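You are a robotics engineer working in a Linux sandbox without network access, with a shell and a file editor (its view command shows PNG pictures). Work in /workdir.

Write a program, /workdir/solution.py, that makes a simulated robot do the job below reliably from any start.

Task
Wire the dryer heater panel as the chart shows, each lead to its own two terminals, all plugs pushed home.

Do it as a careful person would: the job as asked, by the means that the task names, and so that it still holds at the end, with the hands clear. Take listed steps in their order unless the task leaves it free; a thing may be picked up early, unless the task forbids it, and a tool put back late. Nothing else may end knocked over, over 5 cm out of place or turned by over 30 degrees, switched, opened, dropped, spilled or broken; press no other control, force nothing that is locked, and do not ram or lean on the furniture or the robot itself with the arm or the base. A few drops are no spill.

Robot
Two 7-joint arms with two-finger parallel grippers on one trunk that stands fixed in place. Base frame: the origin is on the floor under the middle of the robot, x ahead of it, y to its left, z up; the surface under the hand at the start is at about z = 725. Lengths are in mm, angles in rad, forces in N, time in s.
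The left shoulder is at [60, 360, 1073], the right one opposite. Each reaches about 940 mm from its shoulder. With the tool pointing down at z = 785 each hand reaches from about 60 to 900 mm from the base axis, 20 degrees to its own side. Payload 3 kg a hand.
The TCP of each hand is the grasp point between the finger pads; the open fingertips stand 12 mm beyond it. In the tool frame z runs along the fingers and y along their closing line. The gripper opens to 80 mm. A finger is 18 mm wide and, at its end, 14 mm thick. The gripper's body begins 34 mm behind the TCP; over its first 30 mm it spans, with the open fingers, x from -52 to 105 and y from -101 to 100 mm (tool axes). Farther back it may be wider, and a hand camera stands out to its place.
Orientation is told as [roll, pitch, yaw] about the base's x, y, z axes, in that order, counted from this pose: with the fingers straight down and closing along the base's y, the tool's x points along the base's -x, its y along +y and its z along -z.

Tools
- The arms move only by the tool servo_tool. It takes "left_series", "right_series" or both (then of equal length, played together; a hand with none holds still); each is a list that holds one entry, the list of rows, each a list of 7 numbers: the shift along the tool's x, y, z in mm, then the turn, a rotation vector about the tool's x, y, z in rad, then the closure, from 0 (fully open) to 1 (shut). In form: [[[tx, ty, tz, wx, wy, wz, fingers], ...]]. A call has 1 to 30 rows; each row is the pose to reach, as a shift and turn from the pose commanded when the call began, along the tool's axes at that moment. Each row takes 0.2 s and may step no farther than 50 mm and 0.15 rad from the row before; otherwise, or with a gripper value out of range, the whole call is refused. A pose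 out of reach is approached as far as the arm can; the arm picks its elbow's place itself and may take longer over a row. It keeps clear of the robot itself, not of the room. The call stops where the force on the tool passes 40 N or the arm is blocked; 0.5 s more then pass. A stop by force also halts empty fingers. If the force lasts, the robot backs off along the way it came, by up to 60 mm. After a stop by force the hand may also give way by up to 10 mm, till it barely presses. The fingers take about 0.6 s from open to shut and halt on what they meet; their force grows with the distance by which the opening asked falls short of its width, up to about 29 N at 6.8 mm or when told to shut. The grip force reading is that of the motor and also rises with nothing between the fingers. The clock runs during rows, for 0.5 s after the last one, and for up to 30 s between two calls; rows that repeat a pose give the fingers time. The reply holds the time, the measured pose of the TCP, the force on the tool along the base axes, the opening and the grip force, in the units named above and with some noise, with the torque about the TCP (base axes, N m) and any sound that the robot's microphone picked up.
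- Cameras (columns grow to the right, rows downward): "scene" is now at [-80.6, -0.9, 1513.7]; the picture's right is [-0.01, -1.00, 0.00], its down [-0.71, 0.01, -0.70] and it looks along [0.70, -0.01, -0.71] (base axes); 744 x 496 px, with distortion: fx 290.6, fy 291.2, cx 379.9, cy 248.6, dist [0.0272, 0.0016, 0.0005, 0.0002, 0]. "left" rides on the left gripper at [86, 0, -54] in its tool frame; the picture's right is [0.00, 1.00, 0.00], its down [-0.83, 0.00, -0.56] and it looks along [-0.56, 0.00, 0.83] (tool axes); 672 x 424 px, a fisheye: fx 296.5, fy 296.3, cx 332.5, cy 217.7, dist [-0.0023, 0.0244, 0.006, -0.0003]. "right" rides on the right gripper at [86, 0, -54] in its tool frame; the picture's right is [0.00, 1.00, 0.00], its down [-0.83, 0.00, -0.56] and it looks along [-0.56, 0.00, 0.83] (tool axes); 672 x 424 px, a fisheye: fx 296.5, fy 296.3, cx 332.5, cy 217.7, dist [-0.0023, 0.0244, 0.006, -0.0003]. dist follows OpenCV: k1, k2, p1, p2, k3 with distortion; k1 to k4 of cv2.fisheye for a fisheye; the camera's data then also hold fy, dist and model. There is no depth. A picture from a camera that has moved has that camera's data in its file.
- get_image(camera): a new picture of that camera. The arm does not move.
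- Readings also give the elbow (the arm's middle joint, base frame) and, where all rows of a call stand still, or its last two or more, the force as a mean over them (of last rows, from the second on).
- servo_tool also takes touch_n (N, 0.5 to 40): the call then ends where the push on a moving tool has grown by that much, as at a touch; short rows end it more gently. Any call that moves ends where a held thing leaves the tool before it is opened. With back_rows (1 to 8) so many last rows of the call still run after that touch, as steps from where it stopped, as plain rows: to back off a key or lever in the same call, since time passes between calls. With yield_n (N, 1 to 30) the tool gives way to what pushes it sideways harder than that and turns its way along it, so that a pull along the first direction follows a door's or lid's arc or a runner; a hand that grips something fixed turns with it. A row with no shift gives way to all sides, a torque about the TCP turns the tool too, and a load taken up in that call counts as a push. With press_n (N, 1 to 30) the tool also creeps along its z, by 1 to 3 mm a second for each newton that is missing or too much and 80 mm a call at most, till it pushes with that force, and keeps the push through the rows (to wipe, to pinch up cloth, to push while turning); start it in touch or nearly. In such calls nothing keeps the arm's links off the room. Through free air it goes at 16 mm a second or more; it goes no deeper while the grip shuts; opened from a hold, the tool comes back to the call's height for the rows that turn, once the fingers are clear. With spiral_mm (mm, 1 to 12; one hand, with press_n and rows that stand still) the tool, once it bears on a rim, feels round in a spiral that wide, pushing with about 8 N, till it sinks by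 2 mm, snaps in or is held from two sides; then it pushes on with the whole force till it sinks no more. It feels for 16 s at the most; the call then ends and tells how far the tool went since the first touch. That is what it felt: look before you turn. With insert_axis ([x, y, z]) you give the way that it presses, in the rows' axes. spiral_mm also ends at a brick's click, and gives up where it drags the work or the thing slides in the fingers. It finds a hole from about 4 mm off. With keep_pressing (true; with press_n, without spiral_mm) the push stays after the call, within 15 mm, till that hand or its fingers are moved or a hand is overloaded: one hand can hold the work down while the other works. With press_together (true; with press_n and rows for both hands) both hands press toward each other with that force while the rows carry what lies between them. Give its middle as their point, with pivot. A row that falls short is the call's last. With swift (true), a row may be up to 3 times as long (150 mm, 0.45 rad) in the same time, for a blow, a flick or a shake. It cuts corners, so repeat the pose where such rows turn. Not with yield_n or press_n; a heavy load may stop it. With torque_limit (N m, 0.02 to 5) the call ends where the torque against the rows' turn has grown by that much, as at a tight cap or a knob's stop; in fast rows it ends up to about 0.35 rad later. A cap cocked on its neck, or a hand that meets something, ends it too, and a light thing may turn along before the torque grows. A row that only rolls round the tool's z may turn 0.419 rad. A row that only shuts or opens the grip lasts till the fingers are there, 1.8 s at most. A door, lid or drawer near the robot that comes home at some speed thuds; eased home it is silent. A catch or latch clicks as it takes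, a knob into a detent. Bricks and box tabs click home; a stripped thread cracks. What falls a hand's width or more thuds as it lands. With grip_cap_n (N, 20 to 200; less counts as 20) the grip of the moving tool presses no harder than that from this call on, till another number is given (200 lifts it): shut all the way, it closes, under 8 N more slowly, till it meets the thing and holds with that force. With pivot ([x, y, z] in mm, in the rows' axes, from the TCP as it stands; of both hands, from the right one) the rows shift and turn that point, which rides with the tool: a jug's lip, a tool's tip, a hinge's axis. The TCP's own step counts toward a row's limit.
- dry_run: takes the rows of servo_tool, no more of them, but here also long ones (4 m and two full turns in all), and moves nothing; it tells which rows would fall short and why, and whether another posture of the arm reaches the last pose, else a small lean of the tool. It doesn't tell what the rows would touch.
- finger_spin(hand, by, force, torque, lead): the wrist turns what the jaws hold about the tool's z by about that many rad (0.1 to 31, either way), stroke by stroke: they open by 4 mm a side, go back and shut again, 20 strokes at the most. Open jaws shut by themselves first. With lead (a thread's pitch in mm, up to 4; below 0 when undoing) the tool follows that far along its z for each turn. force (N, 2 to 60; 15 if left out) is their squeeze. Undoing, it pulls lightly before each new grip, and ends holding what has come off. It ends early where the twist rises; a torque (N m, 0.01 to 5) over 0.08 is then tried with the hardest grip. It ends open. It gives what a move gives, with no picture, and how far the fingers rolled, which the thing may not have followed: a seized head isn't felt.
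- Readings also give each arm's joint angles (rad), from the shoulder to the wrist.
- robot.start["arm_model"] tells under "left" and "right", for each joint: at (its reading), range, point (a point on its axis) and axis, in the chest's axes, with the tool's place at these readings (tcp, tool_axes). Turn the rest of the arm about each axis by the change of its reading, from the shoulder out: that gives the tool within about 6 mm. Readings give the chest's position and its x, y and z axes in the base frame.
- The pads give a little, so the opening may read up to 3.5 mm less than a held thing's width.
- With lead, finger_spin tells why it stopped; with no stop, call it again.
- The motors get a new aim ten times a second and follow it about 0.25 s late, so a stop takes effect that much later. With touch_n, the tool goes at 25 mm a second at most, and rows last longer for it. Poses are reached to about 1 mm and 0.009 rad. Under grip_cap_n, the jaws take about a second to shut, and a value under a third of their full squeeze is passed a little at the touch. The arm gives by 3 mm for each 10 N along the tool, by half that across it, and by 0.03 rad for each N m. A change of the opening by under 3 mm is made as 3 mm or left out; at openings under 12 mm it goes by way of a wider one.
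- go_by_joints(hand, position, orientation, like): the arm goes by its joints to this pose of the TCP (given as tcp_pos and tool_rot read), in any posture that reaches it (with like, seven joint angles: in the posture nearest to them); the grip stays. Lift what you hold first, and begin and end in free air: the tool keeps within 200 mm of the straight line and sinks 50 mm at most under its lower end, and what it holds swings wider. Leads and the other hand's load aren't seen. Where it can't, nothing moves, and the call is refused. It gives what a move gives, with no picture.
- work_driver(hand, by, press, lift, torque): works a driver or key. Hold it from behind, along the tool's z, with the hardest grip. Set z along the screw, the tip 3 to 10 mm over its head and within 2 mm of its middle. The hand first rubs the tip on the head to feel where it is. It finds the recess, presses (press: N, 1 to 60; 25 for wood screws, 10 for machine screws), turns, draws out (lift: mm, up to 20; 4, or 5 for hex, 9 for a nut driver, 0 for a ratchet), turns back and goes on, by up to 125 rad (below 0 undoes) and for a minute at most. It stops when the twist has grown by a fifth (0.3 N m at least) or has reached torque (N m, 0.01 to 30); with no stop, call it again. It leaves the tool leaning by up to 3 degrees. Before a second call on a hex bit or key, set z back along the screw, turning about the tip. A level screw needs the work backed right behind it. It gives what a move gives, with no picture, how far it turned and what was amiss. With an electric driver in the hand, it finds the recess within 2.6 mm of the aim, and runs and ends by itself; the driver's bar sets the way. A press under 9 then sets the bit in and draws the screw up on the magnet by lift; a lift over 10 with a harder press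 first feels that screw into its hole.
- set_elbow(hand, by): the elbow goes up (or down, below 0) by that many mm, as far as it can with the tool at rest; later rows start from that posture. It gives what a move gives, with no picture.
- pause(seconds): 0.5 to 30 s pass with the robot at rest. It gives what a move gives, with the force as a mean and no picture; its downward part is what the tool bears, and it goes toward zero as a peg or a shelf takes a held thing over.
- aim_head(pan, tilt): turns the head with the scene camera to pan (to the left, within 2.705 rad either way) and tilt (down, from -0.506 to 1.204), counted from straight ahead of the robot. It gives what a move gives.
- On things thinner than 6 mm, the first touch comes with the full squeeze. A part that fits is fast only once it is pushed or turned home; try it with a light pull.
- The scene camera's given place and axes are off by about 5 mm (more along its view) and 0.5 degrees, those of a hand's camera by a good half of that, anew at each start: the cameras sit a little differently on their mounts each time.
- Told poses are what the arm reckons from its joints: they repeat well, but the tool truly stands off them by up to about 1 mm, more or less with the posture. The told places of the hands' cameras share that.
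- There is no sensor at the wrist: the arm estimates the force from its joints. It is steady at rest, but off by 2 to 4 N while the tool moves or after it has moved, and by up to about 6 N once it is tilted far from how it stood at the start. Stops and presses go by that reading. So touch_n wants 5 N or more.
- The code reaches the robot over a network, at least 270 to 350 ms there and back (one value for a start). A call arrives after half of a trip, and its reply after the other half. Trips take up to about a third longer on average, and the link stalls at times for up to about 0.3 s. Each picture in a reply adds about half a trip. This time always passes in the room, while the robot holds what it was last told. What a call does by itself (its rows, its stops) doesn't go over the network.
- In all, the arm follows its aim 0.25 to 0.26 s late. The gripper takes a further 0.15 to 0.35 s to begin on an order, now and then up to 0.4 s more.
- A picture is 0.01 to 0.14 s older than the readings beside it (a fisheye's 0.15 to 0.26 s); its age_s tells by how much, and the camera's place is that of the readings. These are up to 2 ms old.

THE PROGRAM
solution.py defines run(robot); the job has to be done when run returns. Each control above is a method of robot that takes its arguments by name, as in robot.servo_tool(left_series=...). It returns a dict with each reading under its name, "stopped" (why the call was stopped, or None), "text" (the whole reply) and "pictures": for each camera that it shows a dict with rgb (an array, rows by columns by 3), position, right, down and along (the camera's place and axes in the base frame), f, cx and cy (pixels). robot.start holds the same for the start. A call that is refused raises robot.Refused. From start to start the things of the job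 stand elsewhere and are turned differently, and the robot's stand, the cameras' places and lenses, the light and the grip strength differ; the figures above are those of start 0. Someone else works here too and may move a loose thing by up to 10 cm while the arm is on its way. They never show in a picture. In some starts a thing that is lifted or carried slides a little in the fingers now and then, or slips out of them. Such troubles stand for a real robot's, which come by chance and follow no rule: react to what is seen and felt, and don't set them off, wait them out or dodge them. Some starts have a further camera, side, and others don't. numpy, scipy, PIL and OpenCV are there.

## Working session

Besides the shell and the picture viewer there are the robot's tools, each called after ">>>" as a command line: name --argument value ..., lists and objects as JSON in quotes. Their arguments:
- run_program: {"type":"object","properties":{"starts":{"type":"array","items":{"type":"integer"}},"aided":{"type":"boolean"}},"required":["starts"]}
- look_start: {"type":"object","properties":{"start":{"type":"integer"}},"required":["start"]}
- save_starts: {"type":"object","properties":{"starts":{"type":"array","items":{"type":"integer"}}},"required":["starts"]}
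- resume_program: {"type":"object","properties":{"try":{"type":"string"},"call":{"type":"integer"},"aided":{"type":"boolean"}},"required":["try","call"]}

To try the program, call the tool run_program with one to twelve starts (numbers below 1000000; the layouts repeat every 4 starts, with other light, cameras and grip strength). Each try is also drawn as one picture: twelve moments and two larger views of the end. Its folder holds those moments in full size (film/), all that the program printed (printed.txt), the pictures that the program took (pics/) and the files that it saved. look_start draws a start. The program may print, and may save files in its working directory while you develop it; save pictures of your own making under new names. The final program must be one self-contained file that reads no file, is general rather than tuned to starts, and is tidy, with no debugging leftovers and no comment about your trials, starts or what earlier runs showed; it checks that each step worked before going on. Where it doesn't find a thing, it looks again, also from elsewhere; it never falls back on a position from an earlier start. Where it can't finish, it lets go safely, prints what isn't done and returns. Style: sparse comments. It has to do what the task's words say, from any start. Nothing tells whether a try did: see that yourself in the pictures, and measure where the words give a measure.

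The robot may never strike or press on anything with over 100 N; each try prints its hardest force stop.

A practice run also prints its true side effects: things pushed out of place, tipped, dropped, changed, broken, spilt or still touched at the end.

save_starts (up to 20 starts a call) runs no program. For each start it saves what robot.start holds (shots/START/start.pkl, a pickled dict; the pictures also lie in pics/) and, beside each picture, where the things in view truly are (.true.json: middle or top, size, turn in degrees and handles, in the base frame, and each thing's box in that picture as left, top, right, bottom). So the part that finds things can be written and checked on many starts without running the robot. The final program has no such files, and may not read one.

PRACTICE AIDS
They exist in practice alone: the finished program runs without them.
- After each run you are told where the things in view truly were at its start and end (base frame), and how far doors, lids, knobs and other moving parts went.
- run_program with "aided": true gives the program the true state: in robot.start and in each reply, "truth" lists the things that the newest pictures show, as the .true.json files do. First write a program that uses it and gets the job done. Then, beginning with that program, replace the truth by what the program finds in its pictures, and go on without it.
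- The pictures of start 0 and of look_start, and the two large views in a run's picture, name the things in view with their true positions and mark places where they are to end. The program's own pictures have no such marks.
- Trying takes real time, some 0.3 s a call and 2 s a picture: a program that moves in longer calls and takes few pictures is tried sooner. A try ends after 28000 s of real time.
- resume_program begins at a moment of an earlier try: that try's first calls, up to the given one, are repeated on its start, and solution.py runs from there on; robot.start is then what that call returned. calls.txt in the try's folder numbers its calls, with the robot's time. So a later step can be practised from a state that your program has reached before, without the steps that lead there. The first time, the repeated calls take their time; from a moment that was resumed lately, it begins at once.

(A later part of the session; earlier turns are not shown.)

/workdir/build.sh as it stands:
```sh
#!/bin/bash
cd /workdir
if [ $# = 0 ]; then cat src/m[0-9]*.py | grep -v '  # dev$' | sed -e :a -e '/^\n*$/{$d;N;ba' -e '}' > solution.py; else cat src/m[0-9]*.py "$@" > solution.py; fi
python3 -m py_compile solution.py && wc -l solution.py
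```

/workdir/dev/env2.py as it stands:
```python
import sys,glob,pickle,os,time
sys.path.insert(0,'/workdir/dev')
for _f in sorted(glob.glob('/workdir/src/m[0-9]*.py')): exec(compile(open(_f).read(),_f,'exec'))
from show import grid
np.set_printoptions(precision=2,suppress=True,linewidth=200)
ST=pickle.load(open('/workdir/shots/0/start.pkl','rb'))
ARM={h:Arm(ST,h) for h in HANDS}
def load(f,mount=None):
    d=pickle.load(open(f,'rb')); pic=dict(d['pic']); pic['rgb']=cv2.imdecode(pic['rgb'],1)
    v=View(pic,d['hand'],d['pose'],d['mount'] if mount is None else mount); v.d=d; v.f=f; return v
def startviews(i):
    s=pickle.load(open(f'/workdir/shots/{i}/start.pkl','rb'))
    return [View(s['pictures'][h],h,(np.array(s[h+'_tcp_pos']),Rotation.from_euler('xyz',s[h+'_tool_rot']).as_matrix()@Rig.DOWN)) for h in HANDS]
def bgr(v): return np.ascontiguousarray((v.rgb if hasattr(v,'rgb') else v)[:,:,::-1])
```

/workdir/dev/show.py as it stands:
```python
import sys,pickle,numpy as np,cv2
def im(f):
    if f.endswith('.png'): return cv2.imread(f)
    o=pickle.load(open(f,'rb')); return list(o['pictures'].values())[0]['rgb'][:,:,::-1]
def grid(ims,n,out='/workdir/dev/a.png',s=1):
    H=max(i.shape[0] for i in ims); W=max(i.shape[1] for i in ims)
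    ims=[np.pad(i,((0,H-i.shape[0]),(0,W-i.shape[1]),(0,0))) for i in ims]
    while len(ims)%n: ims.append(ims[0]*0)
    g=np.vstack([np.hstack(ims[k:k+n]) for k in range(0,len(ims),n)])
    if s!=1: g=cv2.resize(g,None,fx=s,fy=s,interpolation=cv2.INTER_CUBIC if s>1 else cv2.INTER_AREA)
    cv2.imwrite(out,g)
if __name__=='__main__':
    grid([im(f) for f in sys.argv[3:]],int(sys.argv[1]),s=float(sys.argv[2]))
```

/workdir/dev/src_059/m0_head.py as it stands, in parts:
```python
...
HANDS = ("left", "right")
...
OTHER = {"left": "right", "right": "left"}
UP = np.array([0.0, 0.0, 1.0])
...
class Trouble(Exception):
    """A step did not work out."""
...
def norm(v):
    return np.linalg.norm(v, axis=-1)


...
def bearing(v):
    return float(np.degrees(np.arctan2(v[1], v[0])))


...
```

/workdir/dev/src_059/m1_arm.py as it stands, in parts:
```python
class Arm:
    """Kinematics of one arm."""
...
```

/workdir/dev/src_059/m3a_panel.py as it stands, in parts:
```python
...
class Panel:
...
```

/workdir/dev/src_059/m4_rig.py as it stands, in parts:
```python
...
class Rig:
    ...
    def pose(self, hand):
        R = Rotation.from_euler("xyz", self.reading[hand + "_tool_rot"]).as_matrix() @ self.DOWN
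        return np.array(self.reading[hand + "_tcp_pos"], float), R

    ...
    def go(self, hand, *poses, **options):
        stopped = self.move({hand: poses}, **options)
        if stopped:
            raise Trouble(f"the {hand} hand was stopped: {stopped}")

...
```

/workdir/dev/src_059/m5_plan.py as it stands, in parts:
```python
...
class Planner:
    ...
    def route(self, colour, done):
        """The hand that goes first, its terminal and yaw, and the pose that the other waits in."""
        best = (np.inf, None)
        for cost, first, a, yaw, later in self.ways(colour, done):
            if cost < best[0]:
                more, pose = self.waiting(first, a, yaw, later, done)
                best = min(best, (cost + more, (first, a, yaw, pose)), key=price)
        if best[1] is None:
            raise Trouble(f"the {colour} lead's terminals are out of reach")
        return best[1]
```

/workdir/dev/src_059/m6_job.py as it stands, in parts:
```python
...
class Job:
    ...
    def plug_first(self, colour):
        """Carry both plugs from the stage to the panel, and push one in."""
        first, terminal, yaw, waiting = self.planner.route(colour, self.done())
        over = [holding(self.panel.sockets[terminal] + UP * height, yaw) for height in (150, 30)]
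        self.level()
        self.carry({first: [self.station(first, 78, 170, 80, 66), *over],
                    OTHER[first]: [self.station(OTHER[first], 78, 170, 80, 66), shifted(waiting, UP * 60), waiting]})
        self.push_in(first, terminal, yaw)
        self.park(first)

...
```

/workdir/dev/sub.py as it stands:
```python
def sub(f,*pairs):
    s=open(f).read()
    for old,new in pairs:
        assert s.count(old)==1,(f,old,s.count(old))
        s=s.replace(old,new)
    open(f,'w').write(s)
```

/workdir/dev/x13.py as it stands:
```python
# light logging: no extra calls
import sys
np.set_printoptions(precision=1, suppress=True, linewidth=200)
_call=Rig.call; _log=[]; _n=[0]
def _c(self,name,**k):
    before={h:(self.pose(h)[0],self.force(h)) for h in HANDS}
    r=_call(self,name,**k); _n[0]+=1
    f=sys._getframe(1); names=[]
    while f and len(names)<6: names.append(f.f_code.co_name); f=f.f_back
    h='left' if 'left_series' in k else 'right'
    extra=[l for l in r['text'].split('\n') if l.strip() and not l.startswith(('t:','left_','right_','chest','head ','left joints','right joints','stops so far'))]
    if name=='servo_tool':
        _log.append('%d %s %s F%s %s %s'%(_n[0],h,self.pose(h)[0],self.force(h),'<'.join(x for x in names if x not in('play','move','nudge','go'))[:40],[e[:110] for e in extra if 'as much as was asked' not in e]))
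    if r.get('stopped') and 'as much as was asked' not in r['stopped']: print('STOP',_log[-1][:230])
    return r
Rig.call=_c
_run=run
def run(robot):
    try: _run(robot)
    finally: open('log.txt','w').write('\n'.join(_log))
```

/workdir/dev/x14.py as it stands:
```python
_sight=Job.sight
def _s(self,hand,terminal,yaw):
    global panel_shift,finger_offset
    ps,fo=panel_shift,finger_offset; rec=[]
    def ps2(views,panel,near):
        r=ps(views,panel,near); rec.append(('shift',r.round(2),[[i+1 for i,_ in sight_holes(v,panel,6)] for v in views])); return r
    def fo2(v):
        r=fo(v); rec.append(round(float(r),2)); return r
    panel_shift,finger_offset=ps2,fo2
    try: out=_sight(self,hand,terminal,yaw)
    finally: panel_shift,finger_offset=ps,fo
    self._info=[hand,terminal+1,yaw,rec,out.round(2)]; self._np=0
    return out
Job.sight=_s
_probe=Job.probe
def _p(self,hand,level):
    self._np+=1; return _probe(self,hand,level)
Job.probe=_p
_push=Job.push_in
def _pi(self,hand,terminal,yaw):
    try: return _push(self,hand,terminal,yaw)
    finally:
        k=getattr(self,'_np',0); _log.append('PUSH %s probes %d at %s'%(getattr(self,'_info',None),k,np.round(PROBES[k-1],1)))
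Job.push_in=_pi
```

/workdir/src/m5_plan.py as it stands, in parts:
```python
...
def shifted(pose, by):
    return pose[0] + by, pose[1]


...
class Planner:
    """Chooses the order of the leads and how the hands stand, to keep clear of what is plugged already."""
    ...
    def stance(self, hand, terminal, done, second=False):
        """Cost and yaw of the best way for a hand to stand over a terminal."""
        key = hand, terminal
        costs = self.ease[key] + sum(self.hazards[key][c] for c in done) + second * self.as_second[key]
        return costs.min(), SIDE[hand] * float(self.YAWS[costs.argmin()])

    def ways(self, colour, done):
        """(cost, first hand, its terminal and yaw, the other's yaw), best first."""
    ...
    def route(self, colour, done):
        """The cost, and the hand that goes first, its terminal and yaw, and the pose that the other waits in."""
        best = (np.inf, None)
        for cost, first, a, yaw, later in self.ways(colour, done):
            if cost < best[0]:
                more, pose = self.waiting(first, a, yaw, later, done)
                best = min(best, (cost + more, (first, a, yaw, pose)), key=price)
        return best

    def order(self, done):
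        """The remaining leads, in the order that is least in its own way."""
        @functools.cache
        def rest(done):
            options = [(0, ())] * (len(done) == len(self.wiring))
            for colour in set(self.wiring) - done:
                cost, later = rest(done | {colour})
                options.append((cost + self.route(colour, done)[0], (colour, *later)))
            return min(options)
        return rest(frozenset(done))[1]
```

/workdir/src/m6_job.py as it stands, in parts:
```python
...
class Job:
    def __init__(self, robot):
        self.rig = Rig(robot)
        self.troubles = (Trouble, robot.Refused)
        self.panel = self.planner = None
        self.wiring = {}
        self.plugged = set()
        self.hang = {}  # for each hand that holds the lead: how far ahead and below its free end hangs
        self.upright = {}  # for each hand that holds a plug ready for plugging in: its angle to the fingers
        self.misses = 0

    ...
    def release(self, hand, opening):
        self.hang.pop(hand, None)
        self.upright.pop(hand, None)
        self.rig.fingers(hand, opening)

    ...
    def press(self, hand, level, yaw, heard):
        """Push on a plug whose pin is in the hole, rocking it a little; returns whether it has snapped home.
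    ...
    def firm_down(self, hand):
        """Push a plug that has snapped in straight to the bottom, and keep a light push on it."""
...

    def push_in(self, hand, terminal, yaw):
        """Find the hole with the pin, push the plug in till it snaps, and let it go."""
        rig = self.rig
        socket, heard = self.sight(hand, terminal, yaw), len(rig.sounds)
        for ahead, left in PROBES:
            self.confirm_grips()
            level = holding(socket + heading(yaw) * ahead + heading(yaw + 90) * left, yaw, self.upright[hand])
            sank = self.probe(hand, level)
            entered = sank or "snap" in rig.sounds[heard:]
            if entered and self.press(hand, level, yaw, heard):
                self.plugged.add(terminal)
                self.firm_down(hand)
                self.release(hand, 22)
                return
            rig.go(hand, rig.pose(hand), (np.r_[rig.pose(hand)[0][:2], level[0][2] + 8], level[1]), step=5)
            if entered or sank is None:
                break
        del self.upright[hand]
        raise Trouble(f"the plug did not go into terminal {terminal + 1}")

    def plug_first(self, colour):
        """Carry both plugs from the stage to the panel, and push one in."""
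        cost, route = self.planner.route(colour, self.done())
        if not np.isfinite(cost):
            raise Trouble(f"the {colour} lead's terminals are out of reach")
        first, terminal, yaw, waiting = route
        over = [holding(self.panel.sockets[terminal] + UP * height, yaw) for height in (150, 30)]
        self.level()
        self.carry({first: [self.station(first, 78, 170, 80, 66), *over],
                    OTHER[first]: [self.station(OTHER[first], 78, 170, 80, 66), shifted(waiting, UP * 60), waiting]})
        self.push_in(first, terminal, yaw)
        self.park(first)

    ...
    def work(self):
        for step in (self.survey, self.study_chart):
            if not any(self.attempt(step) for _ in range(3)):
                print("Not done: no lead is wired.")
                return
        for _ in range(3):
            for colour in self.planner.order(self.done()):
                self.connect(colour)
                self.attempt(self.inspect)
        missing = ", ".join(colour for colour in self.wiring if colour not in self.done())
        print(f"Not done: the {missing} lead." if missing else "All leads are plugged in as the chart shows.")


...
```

```bash
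cd /workdir; cat > dev/t36.py <<'EOF'
exec(open('/workdir/dev/env2.py').read())
W=dict(red=(1,2),orange=(3,10),yellow=(5,11),blue=(4,9),purple=(7,8),white=(0,6))
P=Planner(ARM,Panel([740,29.8,762],0),W)
res=[]
for o in itertools.permutations(W):
    done=frozenset(); tot=0; 
    for c in o:
        key=(c,done)
        if key not in P.__dict__.setdefault('memo',{}): P.memo[key]=P.route(c,done)
        tot+=P.memo[key][0]; done=done|{c}
    res.append((tot,o))
res.sort()
for tot,o in res[:40]:
    done=frozenset(); s=''
    for c in o:
        cost,(first,a,yaw,pose)=P.memo[(c,done)]; done=done|{c}
        s+=' %s:%s%d(%.0f,%.0f)'%(c[:3],first[0],a+1,*pose[0][:2])
    print('%.2f'%tot,s)
EOF
python3 dev/t36.py
```

```text
9.48  pur:r9(756,177) whi:l7(723,84) red:r3(623,164) blu:r10(854,126) ora:r11(696,-7) yel:r12(697,-45)
9.57  blu:r5(656,27) ora:l4(691,-122) yel:r12(789,-6) pur:l8(723,46) whi:l7(723,84) red:r2(724,289)
9.80  ora:l4(724,-118) blu:r5(691,32) yel:r12(789,-6) pur:l8(723,46) whi:l7(723,84) red:r2(724,289)
10.02  pur:r9(756,177) blu:r10(723,126) ora:r11(696,-7) whi:l7(723,84) yel:r12(788,-7) red:r2(724,289)
10.02  pur:r9(756,177) blu:r10(723,126) ora:r11(696,-7) yel:r12(788,-7) whi:l7(723,84) red:r2(724,289)
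10.02  pur:r9(756,177) blu:r10(723,126) whi:l7(723,84) ora:r11(696,-7) yel:r12(788,-7) red:r2(724,289)
10.23  pur:r9(756,177) whi:l7(723,84) blu:r10(854,126) ora:r11(696,-7) yel:r12(788,-7) red:r2(724,289)
11.01  pur:r9(756,177) blu:r10(723,126) whi:l7(723,84) red:r2(724,289) ora:r11(696,-7) yel:r12(697,-45)
11.05  pur:r9(756,177) blu:r10(723,126) ora:r11(696,-7) whi:l7(723,84) red:r2(724,289) yel:r12(697,-45)
11.05  pur:r9(756,177) blu:r10(723,126) whi:l7(723,84) ora:r11(696,-7) red:r2(724,289) yel:r12(697,-45)
11.13  ora:l4(724,-118) yel:r12(788,-7) blu:l10(696,-83) pur:l8(723,46) whi:l7(723,84) red:r2(724,289)
11.16  blu:r5(656,27) pur:l8(723,46) ora:r11(696,-7) yel:r12(788,-7) whi:l7(723,84) red:r2(724,289)
11.16  blu:r5(656,27) pur:l8(723,46) ora:r11(696,-7) whi:l7(723,84) yel:r12(788,-7) red:r2(724,289)
11.17  blu:r5(656,27) pur:l8(723,46) whi:l7(723,84) ora:r11(696,-7) yel:r12(788,-7) red:r2(724,289)
11.22  pur:r9(756,177) whi:l7(723,84) blu:r10(854,126) red:r2(724,289) ora:r11(696,-7) yel:r12(697,-45)
11.26  pur:r9(756,177) whi:l7(723,84) blu:r10(854,126) ora:r11(696,-7) red:r2(724,289) yel:r12(697,-45)
11.58  blu:r5(656,27) ora:l4(691,-122) pur:l8(723,46) whi:l7(723,84) yel:r12(788,-7) red:r2(724,289)
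11.58  blu:r5(656,27) ora:l4(691,-122) pur:l8(723,46) yel:r12(788,-7) whi:l7(723,84) red:r2(724,289)
11.81  ora:l4(724,-118) blu:r5(691,32) pur:l8(723,46) whi:l7(723,84) yel:r12(788,-7) red:r2(724,289)
11.81  ora:l4(724,-118) blu:r5(691,32) pur:l8(723,46) yel:r12(788,-7) whi:l7(723,84) red:r2(724,289)
12.16  blu:r5(656,27) pur:l8(723,46) whi:l7(723,84) red:r2(724,289) ora:r11(696,-7) yel:r12(697,-45)
12.20  blu:r5(656,27) pur:l8(723,46) ora:r11(696,-7) whi:l7(723,84) red:r2(724,289) yel:r12(697,-45)
12.20  blu:r5(656,27) pur:l8(723,46) whi:l7(723,84) ora:r11(696,-7) red:r2(724,289) yel:r12(697,-45)
12.62  blu:r5(656,27) ora:l4(691,-122) pur:l8(723,46) whi:l7(723,84) red:r2(724,289) yel:r12(697,-45)
12.84  ora:l4(724,-118) blu:r5(691,32) pur:l8(723,46) whi:l7(723,84) red:r2(724,289) yel:r12(697,-45)
17.88  pur:r9(756,177) whi:l7(723,84) red:r3(623,164) blu:r10(854,126) yel:r12(697,-45) ora:r11(696,-7)
17.93  whi:r1(724,327) pur:r9(823,177) red:r3(623,164) blu:r10(854,126) ora:r11(696,-7) yel:r12(697,-45)
18.49  blu:r5(656,27) ora:l4(691,-122) yel:r12(789,-6) pur:l8(723,46) red:l2(655,33) whi:l7(755,71)
18.67  pur:r9(756,177) blu:r10(723,126) yel:r12(755,-11) ora:r11(696,-7) whi:l7(723,84) red:r2(724,289)
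18.68  pur:r9(756,177) blu:r10(723,126) whi:l7(723,84) yel:r12(755,-11) ora:r11(696,-7) red:r2(724,289)
18.68  pur:r9(756,177) blu:r10(723,126) yel:r12(755,-11) whi:l7(723,84) ora:r11(696,-7) red:r2(724,289)
18.68  whi:r1(724,327) pur:r9(823,177) blu:r10(854,126) ora:r11(696,-7) yel:r12(788,-7) red:r2(724,289)
18.72  ora:l4(724,-118) blu:r5(691,32) yel:r12(789,-6) pur:l8(723,46) red:l2(655,33) whi:l7(755,71)
18.85  blu:r5(656,27) yel:r12(789,-6) pur:l8(723,46) ora:r11(696,-7) whi:l7(723,84) red:r2(724,289)
18.85  blu:r5(656,27) yel:r12(789,-6) pur:l8(723,46) whi:l7(723,84) ora:r11(696,-7) red:r2(724,289)
18.88  pur:r9(756,177) whi:l7(723,84) blu:r10(854,126) yel:r12(755,-11) ora:r11(696,-7) red:r2(724,289)
18.92  pur:r9(756,177) blu:r10(723,126) whi:l7(723,84) yel:r12(755,-11) red:r2(724,289) ora:r11(696,-7)
18.92  pur:r9(756,177) blu:r10(723,126) yel:r12(755,-11) whi:l7(723,84) red:r2(724,289) ora:r11(696,-7)
18.93  pur:r9(756,177) blu:r10(723,126) ora:r11(696,-7) yel:r12(788,-7) red:l2(655,33) whi:l7(755,71)
19.09  blu:r5(656,27) yel:r12(789,-6) pur:l8(723,46) whi:l7(723,84) red:r2(724,289) ora:r11(696,-7)
```

```bash
cd /workdir; cat dev/env2.py; cat > dev/t37.py <<'EOF'
exec(open('/workdir/dev/env2.py').read())
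W=dict(red=(1,2),orange=(3,10),yellow=(5,11),blue=(4,9),purple=(7,8),white=(0,6))
P=Planner(ARM,Panel([740,29.8,762],0),W)
res=[]
for o in itertools.permutations(W):
    done=frozenset(); tot=0; 
    for c in o:
        tot+=P.ways(c,done)[0][0]; done=done|{c}
    res.append((tot,o))
res.sort()
for tot,o in res[:14]:
    done=frozenset(); s=''; full=0
    for c in o:
        cost,(first,a,yaw,pose)=P.route(c,done); done=done|{c}; full+=cost
        s+=' %s:%s%d(%.0f,%.0f)'%(c[:3],first[0],a+1,*pose[0][:2])
    print('%.3f %.2f'%(tot,full),s)
exec(open('/workdir/dev/src_059/m5_plan.py').read())
P=Planner(ARM,Panel([740,29.8,762],0),W); done=[]
for c in ('purple','blue','white','red','orange','yellow'):
    first,a,yaw,pose=P.route(c,done); print(c,first,a+1,yaw,pose[0],bearing(-pose[1][:,0]), P.stance(OTHER[first],sum(W[c])-a,done,True)); done.append(c)
EOF
python3 dev/t37.py; grep -h PUSH runs/058_start400/log.txt | cut -c1-40
```

```text
import sys,glob,pickle,os,time
sys.path.insert(0,'/workdir/dev')
for _f in sorted(glob.glob('/workdir/src/m[0-9]*.py')): exec(compile(open(_f).read(),_f,'exec'))
from show import grid
np.set_printoptions(precision=2,suppress=True,linewidth=200)
ST=pickle.load(open('/workdir/shots/0/start.pkl','rb'))
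ARM={h:Arm(ST,h) for h in HANDS}
def load(f,mount=None):
    d=pickle.load(open(f,'rb')); pic=dict(d['pic']); pic['rgb']=cv2.imdecode(pic['rgb'],1)
    v=View(pic,d['hand'],d['pose'],d['mount'] if mount is None else mount); v.d=d; v.f=f; return v
def startviews(i):
    s=pickle.load(open(f'/workdir/shots/{i}/start.pkl','rb'))
    return [View(s['pictures'][h],h,(np.array(s[h+'_tcp_pos']),Rotation.from_euler('xyz',s[h+'_tool_rot']).as_matrix()@Rig.DOWN)) for h in HANDS]
def bgr(v): return np.ascontiguousarray((v.rgb if hasattr(v,'rgb') else v)[:,:,::-1])
3.333 11.01  pur:r9(756,177) blu:r10(723,126) whi:l7(723,84) red:r2(724,289) ora:r11(696,-7) yel:r12(697,-45)
3.333 11.22  pur:r9(756,177) whi:l7(723,84) blu:r10(854,126) red:r2(724,289) ora:r11(696,-7) yel:r12(697,-45)
3.348 11.05  pur:r9(756,177) blu:r10(723,126) ora:r11(696,-7) whi:l7(723,84) red:r2(724,289) yel:r12(697,-45)
3.348 10.02  pur:r9(756,177) blu:r10(723,126) ora:r11(696,-7) whi:l7(723,84) yel:r12(788,-7) red:r2(724,289)
3.348 10.02  pur:r9(756,177) blu:r10(723,126) ora:r11(696,-7) yel:r12(788,-7) whi:l7(723,84) red:r2(724,289)
3.352 11.05  pur:r9(756,177) blu:r10(723,126) whi:l7(723,84) ora:r11(696,-7) red:r2(724,289) yel:r12(697,-45)
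3.352 10.02  pur:r9(756,177) blu:r10(723,126) whi:l7(723,84) ora:r11(696,-7) yel:r12(788,-7) red:r2(724,289)
3.352 11.26  pur:r9(756,177) whi:l7(723,84) blu:r10(854,126) ora:r11(696,-7) red:r2(724,289) yel:r12(697,-45)
3.352 10.23  pur:r9(756,177) whi:l7(723,84) blu:r10(854,126) ora:r11(696,-7) yel:r12(788,-7) red:r2(724,289)
3.539 9.48  pur:r9(756,177) whi:l7(723,84) red:r3(623,164) blu:r10(854,126) ora:r11(696,-7) yel:r12(697,-45)
4.823 12.16  blu:r5(656,27) pur:l8(723,46) whi:l7(723,84) red:r2(724,289) ora:r11(696,-7) yel:r12(697,-45)
4.839 12.20  blu:r5(656,27) pur:l8(723,46) ora:r11(696,-7) whi:l7(723,84) red:r2(724,289) yel:r12(697,-45)
4.839 11.16  blu:r5(656,27) pur:l8(723,46) ora:r11(696,-7) whi:l7(723,84) yel:r12(788,-7) red:r2(724,289)
4.839 11.16  blu:r5(656,27) pur:l8(723,46) ora:r11(696,-7) yel:r12(788,-7) whi:l7(723,84) red:r2(724,289)
purple right 9 70.0 [755.82 177.37 881.27] -80.0 (np.float64(0.017165410965964557), -90.0)
blue right 10 80.0 [723.47 126.03 881.27] -59.99999999999999 (np.float64(0.044127648889091924), -40.0)
white left 7 -90.0 [723.47  83.57 881.27] 59.99999999999999 (np.float64(0.09716500652474983), 10.0)
red right 2 30.0 [724.18 289.37 881.27] -100.0 (np.float64(0.24622916069586526), 0.0)
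orange right 11 110.0 [695.74  -7.32 881.27] -40.0 (np.float64(1.4951180196765859), 30.0)
yellow right 12 90.0 [696.55 -44.63 881.27] -59.99999999999999 (np.float64(0.2876062477092283), 30.0)
PUSH ['right', 9, 70.0, [-0.94, -0.83, (
PUSH ['left', 8, -90.0, [0.98, 0.92, ('s
PUSH ['right', 10, 80.0, [-0.83, -0.96, 
PUSH ['left', 5, -40.0, [0.93, 0.65, ('s
PUSH ['left', 7, -90.0, [0.96, 1.03, ('s
PUSH ['right', 1, 10.0, [-0.69, -0.54, (
PUSH ['right', 2, 30.0, [-1.04, -0.99, (
PUSH ['left', 3, 0.0, [0.36, 0.22, ('shi
PUSH ['right', 11, 110.0, [-0.14, -0.06,
PUSH ['left', 4, 30.0, [0.25, 0.08, ('sh
PUSH ['right', 12, 90.0, [-0.83, -0.48, 
PUSH ['left', 6, 30.0, [0.14, -0.1, ('sh
```

```bash
cd /workdir; ls runs/059_start509 | head; sed -n '840,875p' runs/059_start509/calls.txt | cut -c1-200; grep -n "CORD\b.*=\|PIN\b.*=\|NOSE\b.*=" src/*.py | head; cat dev/x12.py | head -60
```

```text
calls.txt
film
film.png
pics
printed.txt
solution.py
840 1737.2 s get_image
841 1739.1 s servo_tool
842 1747.4 s servo_tool
843 1764.9 s servo_tool
844 1766.0 s servo_tool
845 1766.4 s get_image
846 1768.2 s servo_tool
847 1768.6 s get_image
848 1769.8 s servo_tool
849 1770.9 s servo_tool
850 1774.2 s servo_tool
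851 1777.4 s servo_tool
852 1778.8 s servo_tool
853 1780.3 s servo_tool
854 1781.7 s servo_tool
855 1783.2 s servo_tool
856 1784.5 s servo_tool
857 1785.8 s servo_tool
858 1787.0 s servo_tool
859 1788.1 s servo_tool
860 1789.2 s servo_tool
861 1790.2 s servo_tool
862 1791.4 s servo_tool
863 1792.7 s servo_tool
864 1793.9 s servo_tool
865 1795.2 s servo_tool
866 1796.2 s servo_tool
867 1797.5 s servo_tool
868 1798.7 s servo_tool
869 1799.8 s servo_tool
870 1801.7 s servo_tool
871 1802.9 s servo_tool
872 1803.9 s servo_tool
873 1805.0 s servo_tool
874 1806.9 s servo_tool
875 1810.9 s servo_tool
src/m3b_leads.py:5:CORD = 230.0
src/m3c_plug.py:3:PIN, NOSE = 9.0, 21.0
def run(robot):
    job=Job(robot); rig=job.rig; h='right'; rig.note='purple'
    p,R=rig.pose(h); yaw=bearing(R[:,2]); A=np.c_[heading(yaw),heading(yaw+90),UP]
    def show(tag):
        f=rig.force(h)@A; rig.look(h,tag); T=[t for t in rig.truth if t['name']=='purple plug']; q=rig.pose(h)[0]
        t=min(T,key=lambda t:norm(t['centre']-q))
        print(tag,q,f,rig.sounds,t['centre'],t.get('tilt'),rig.gap(h))
    show('start')
    _n=Rig.nudge
    def nudge(self,hand,by,**o):
        _n(self,hand,by,**o); show(str(by@A))
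    Rig.nudge=nudge
    job.firm_down(h); job.release(h,22); show('released')
    back=rig.pose(h)[0]-R[:,2]*45
    rig.go(h,(back,R),step=12); show('back')
    rig.go(h,rig.arms[h].within_reach(np.r_[back[:2],950],R),step=12); rig.go(h,job.rest(h)); rig.look('left'); print([(t['centre'],t['tilt']) for t in rig.truth if t['name']=='purple plug'])
```

```bash
cd /workdir; cat > /tmp/ed.py <<'EOF'
exec(open('dev/sub.py').read())
sub('src/m5_plan.py',
('''        """The cost, and the hand that goes first, its terminal and yaw, and the pose that the other waits in."""
''','''        """The hand that goes first, its terminal and yaw, and the pose that the other waits in."""
'''),
('''        return best

    def order(self, done):
        """The remaining leads, in the order that is least in its own way."""
''','''        if best[1] is None:
            raise Trouble(f"the {colour} lead's terminals are out of reach")
        return best[1]

    def order(self, done):
        """The remaining leads, in the order that is least in its own way.

        Among equals the tauter lead goes first, since its plug cannot be carried high over the others.
        """
'''),
('''                options.append((cost + self.route(colour, done)[0], (colour, *later)))
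''','''                a, b = self.sockets[list(self.wiring[colour])]
                cost += self.ways(colour, done)[0][0] + len(done) * norm(b - a) / 8000
                options.append((cost, (colour, *later)))
'''))
sub('src/m6_job.py',
('''        cost, route = self.planner.route(colour, self.done())
        if not np.isfinite(cost):
            raise Trouble(f"the {colour} lead's terminals are out of reach")
        first, terminal, yaw, waiting = route
''','''        first, terminal, yaw, waiting = self.planner.route(colour, self.done())
'''),
('''        self.plugged = set()
''','''        self.plugged = set()
        self.shallow = {}  # for each terminal: how many times running a plug stopped short of its bottom
'''),
('''    def push_in(self, hand, terminal, yaw):
''','''    def seat(self, hand, terminal, mouth):
        """Let go of a plug that has snapped in, unless it stops short, as it does with a cord pinched under it."""
        rig = self.rig
        self.plugged.add(terminal)
        self.firm_down(hand)
        tries = self.shallow.pop(terminal, 0)
        if mouth - rig.pose(hand)[0][2] < 3.2:
            self.shallow[terminal] = tries + 1
            if tries < 2:
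                self.plugged.discard(terminal)
                rig.go(hand, shifted(rig.pose(hand), UP * 40), step=3)
                raise Trouble(f"the plug stopped short in terminal {terminal + 1}")
        self.release(hand, 22)

    def push_in(self, hand, terminal, yaw):
'''),
('''            entered = sank or "snap" in rig.sounds[heard:]
            if entered and self.press(hand, level, yaw, heard):
                self.plugged.add(terminal)
                self.firm_down(hand)
                self.release(hand, 22)
                return
''','''            snapped = "snap" in rig.sounds[heard:]
            entered, mouth = sank or snapped, np.inf if snapped else rig.pose(hand)[0][2]
            if entered and self.press(hand, level, yaw, heard):
                self.seat(hand, terminal, mouth)
                return
'''),
('''        missing = ", ".join(colour for colour in self.wiring if colour not in self.done())
''','''        home = self.plugged - set(self.shallow)
        missing = ", ".join(colour for colour, pair in self.wiring.items() if not home.issuperset(pair))
'''))
EOF
python3 /tmp/ed.py
cat > dev/t38.py <<'EOF'
exec(open('/workdir/dev/env2.py').read())
W=dict(red=(1,2),orange=(3,10),yellow=(5,11),blue=(4,9),purple=(7,8),white=(0,6))
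rng=np.random.default_rng(0)
from collections import Counter
C=Counter()
sh=sorted(glob.glob('/workdir/shots/*/start.pkl'))
for f in sh[:24]:
    st=pickle.load(open(f,'rb')); arms={h:Arm(st,h) for h in HANDS}
    P=Planner(arms,Panel(np.array([740,29.8,762])+rng.normal(0,1.5,3),rng.normal(0,0.3)),W); o=P.order([]); done=[]; s=''
    for c in o:
        first,a,yaw,pose=P.route(c,done); s+=' %s:%s%d/%d(%.0f,%.0f)'%(c[:3],first[0],a+1,yaw,*(pose[0][:2]-P.sockets[a][:2]).round(-1)); done.append(c)
    C[s]+=1
for s,n in C.most_common(): print(n,s)
EOF
sed -n 1,40p src/m3a_panel.py | grep -n -A8 "class Panel"; python3 dev/t38.py
```

```text
25:class Panel:
26-    def __init__(self, centre, yaw):
27-        self.centre, self.yaw = np.asarray(centre, float), yaw
28-        self.R = turn(UP * np.radians(yaw))
29-        self.sockets = self.centre + TERMINALS @ self.R.T
30-
31-    def distance(self, points, inset=0):
32-        """Distance from the base plate, seen from above."""
33-        local = (np.asarray(points) - self.centre) @ self.R
8  pur:r9/70(-30,130) blu:r10/80(-70,120) ora:r11/110(-90,90) whi:l7/-90(-70,-120) red:l3/-70(-30,-130) yel:r12/90(-90,90)
5  pur:r9/70(-30,130) blu:r10/80(-70,120) whi:l7/-90(-70,-120) red:r2/30(30,130) ora:r11/110(-90,90) yel:r12/90(-90,90)
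3  pur:r9/70(-30,130) blu:r10/80(-70,120) ora:r11/110(-90,90) whi:l7/-90(-70,-120) red:r2/30(30,130) yel:r12/90(-90,90)
3  pur:r9/70(-30,130) blu:r10/80(-70,120) ora:r11/110(-90,90) whi:l7/-90(-70,-120) red:l3/-70(-30,-130) yel:r12/90(-110,70)
1  pur:l8/-90(-70,-120) blu:r10/70(-60,120) whi:l7/-90(-70,-120) red:r2/30(30,130) ora:r11/110(-90,90) yel:r12/90(-90,90)
```

```bash
cd /workdir; for f in runs/05[0-9]_*/log.txt; do grep -h PUSH $f | sed -E "s/PUSH \['(.)[a-z]*', ([0-9]+), (-?[0-9]+).*/\1\2\/\3/" | tr '\n' ' '; echo; done | sort | uniq -c | sort -rn | head -20; sed -i 's/exec(open(.\/workdir\/dev\/env2.py.).read())/&\nif len(sys.argv)>1: exec(open("\/workdir\/dev\/src_059\/m5_plan.py").read())/' dev/t38.py; python3 dev/t38.py old
```

```text
     18 
     12 r9/70 l8/-90 r10/80 l5/-40 l7/-90 r1/10 r2/30 l3/0 r11/110 l4/30 r12/90 l6/30 
      2 r9/70 l8/-90 l7/-90 r1/10 r10/80 l5/-40 r2/30 l3/0 r11/110 l4/30 r12/90 l6/30 
11  pur:r9/70(-30,130) blu:r10/80(-70,120) whi:l7/-90(-70,-120) red:r2/30(30,130) ora:r11/110(-90,90) yel:r12/90(-90,90)
4  pur:r9/70(-30,130) blu:r10/80(-70,120) whi:l7/-90(-70,-120) red:r2/30(30,130) ora:r11/110(-90,90) yel:r12/90(-70,110)
4  pur:r9/70(-30,130) blu:r10/80(-70,120) ora:r11/110(-90,90) whi:l7/-90(-70,-120) red:l3/-70(-0,-130) yel:r12/90(-70,110)
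1  pur:l8/-90(-70,-120) blu:r10/70(-30,130) whi:l7/-90(-70,-120) red:r2/30(30,130) ora:r11/110(-90,90) yel:r12/90(-90,90)
```

```bash
cd /workdir; cat > dev/x15.py <<'EOF'
# forced near-optimal orders
_VAR=[('A','purple blue orange white red yellow',{'red':('left',2)}),
      ('B','purple white blue red orange yellow',{}),
      ('A2','purple blue white orange yellow red',{'red':('left',2)}),
      ('D','purple blue orange white red yellow',{'purple':('left',7),'red':('right',1)})]
_run2=run
def run(robot):
    name,order,force=_VAR[int(robot.start['pictures']['scene']['rgb'].sum())%len(_VAR)]
    print('variant',name)
    Planner.order=lambda self,done:[c for c in order.split() if c not in done]
    _w=Planner.ways
    Planner.ways=lambda self,c,done:[w for w in _w(self,c,done) if c not in force or w[1:3]==force[c]]
    _run2(robot)
EOF
./build.sh dev/x13.py dev/x14.py dev/x15.py
```

```text
1546 solution.py
```

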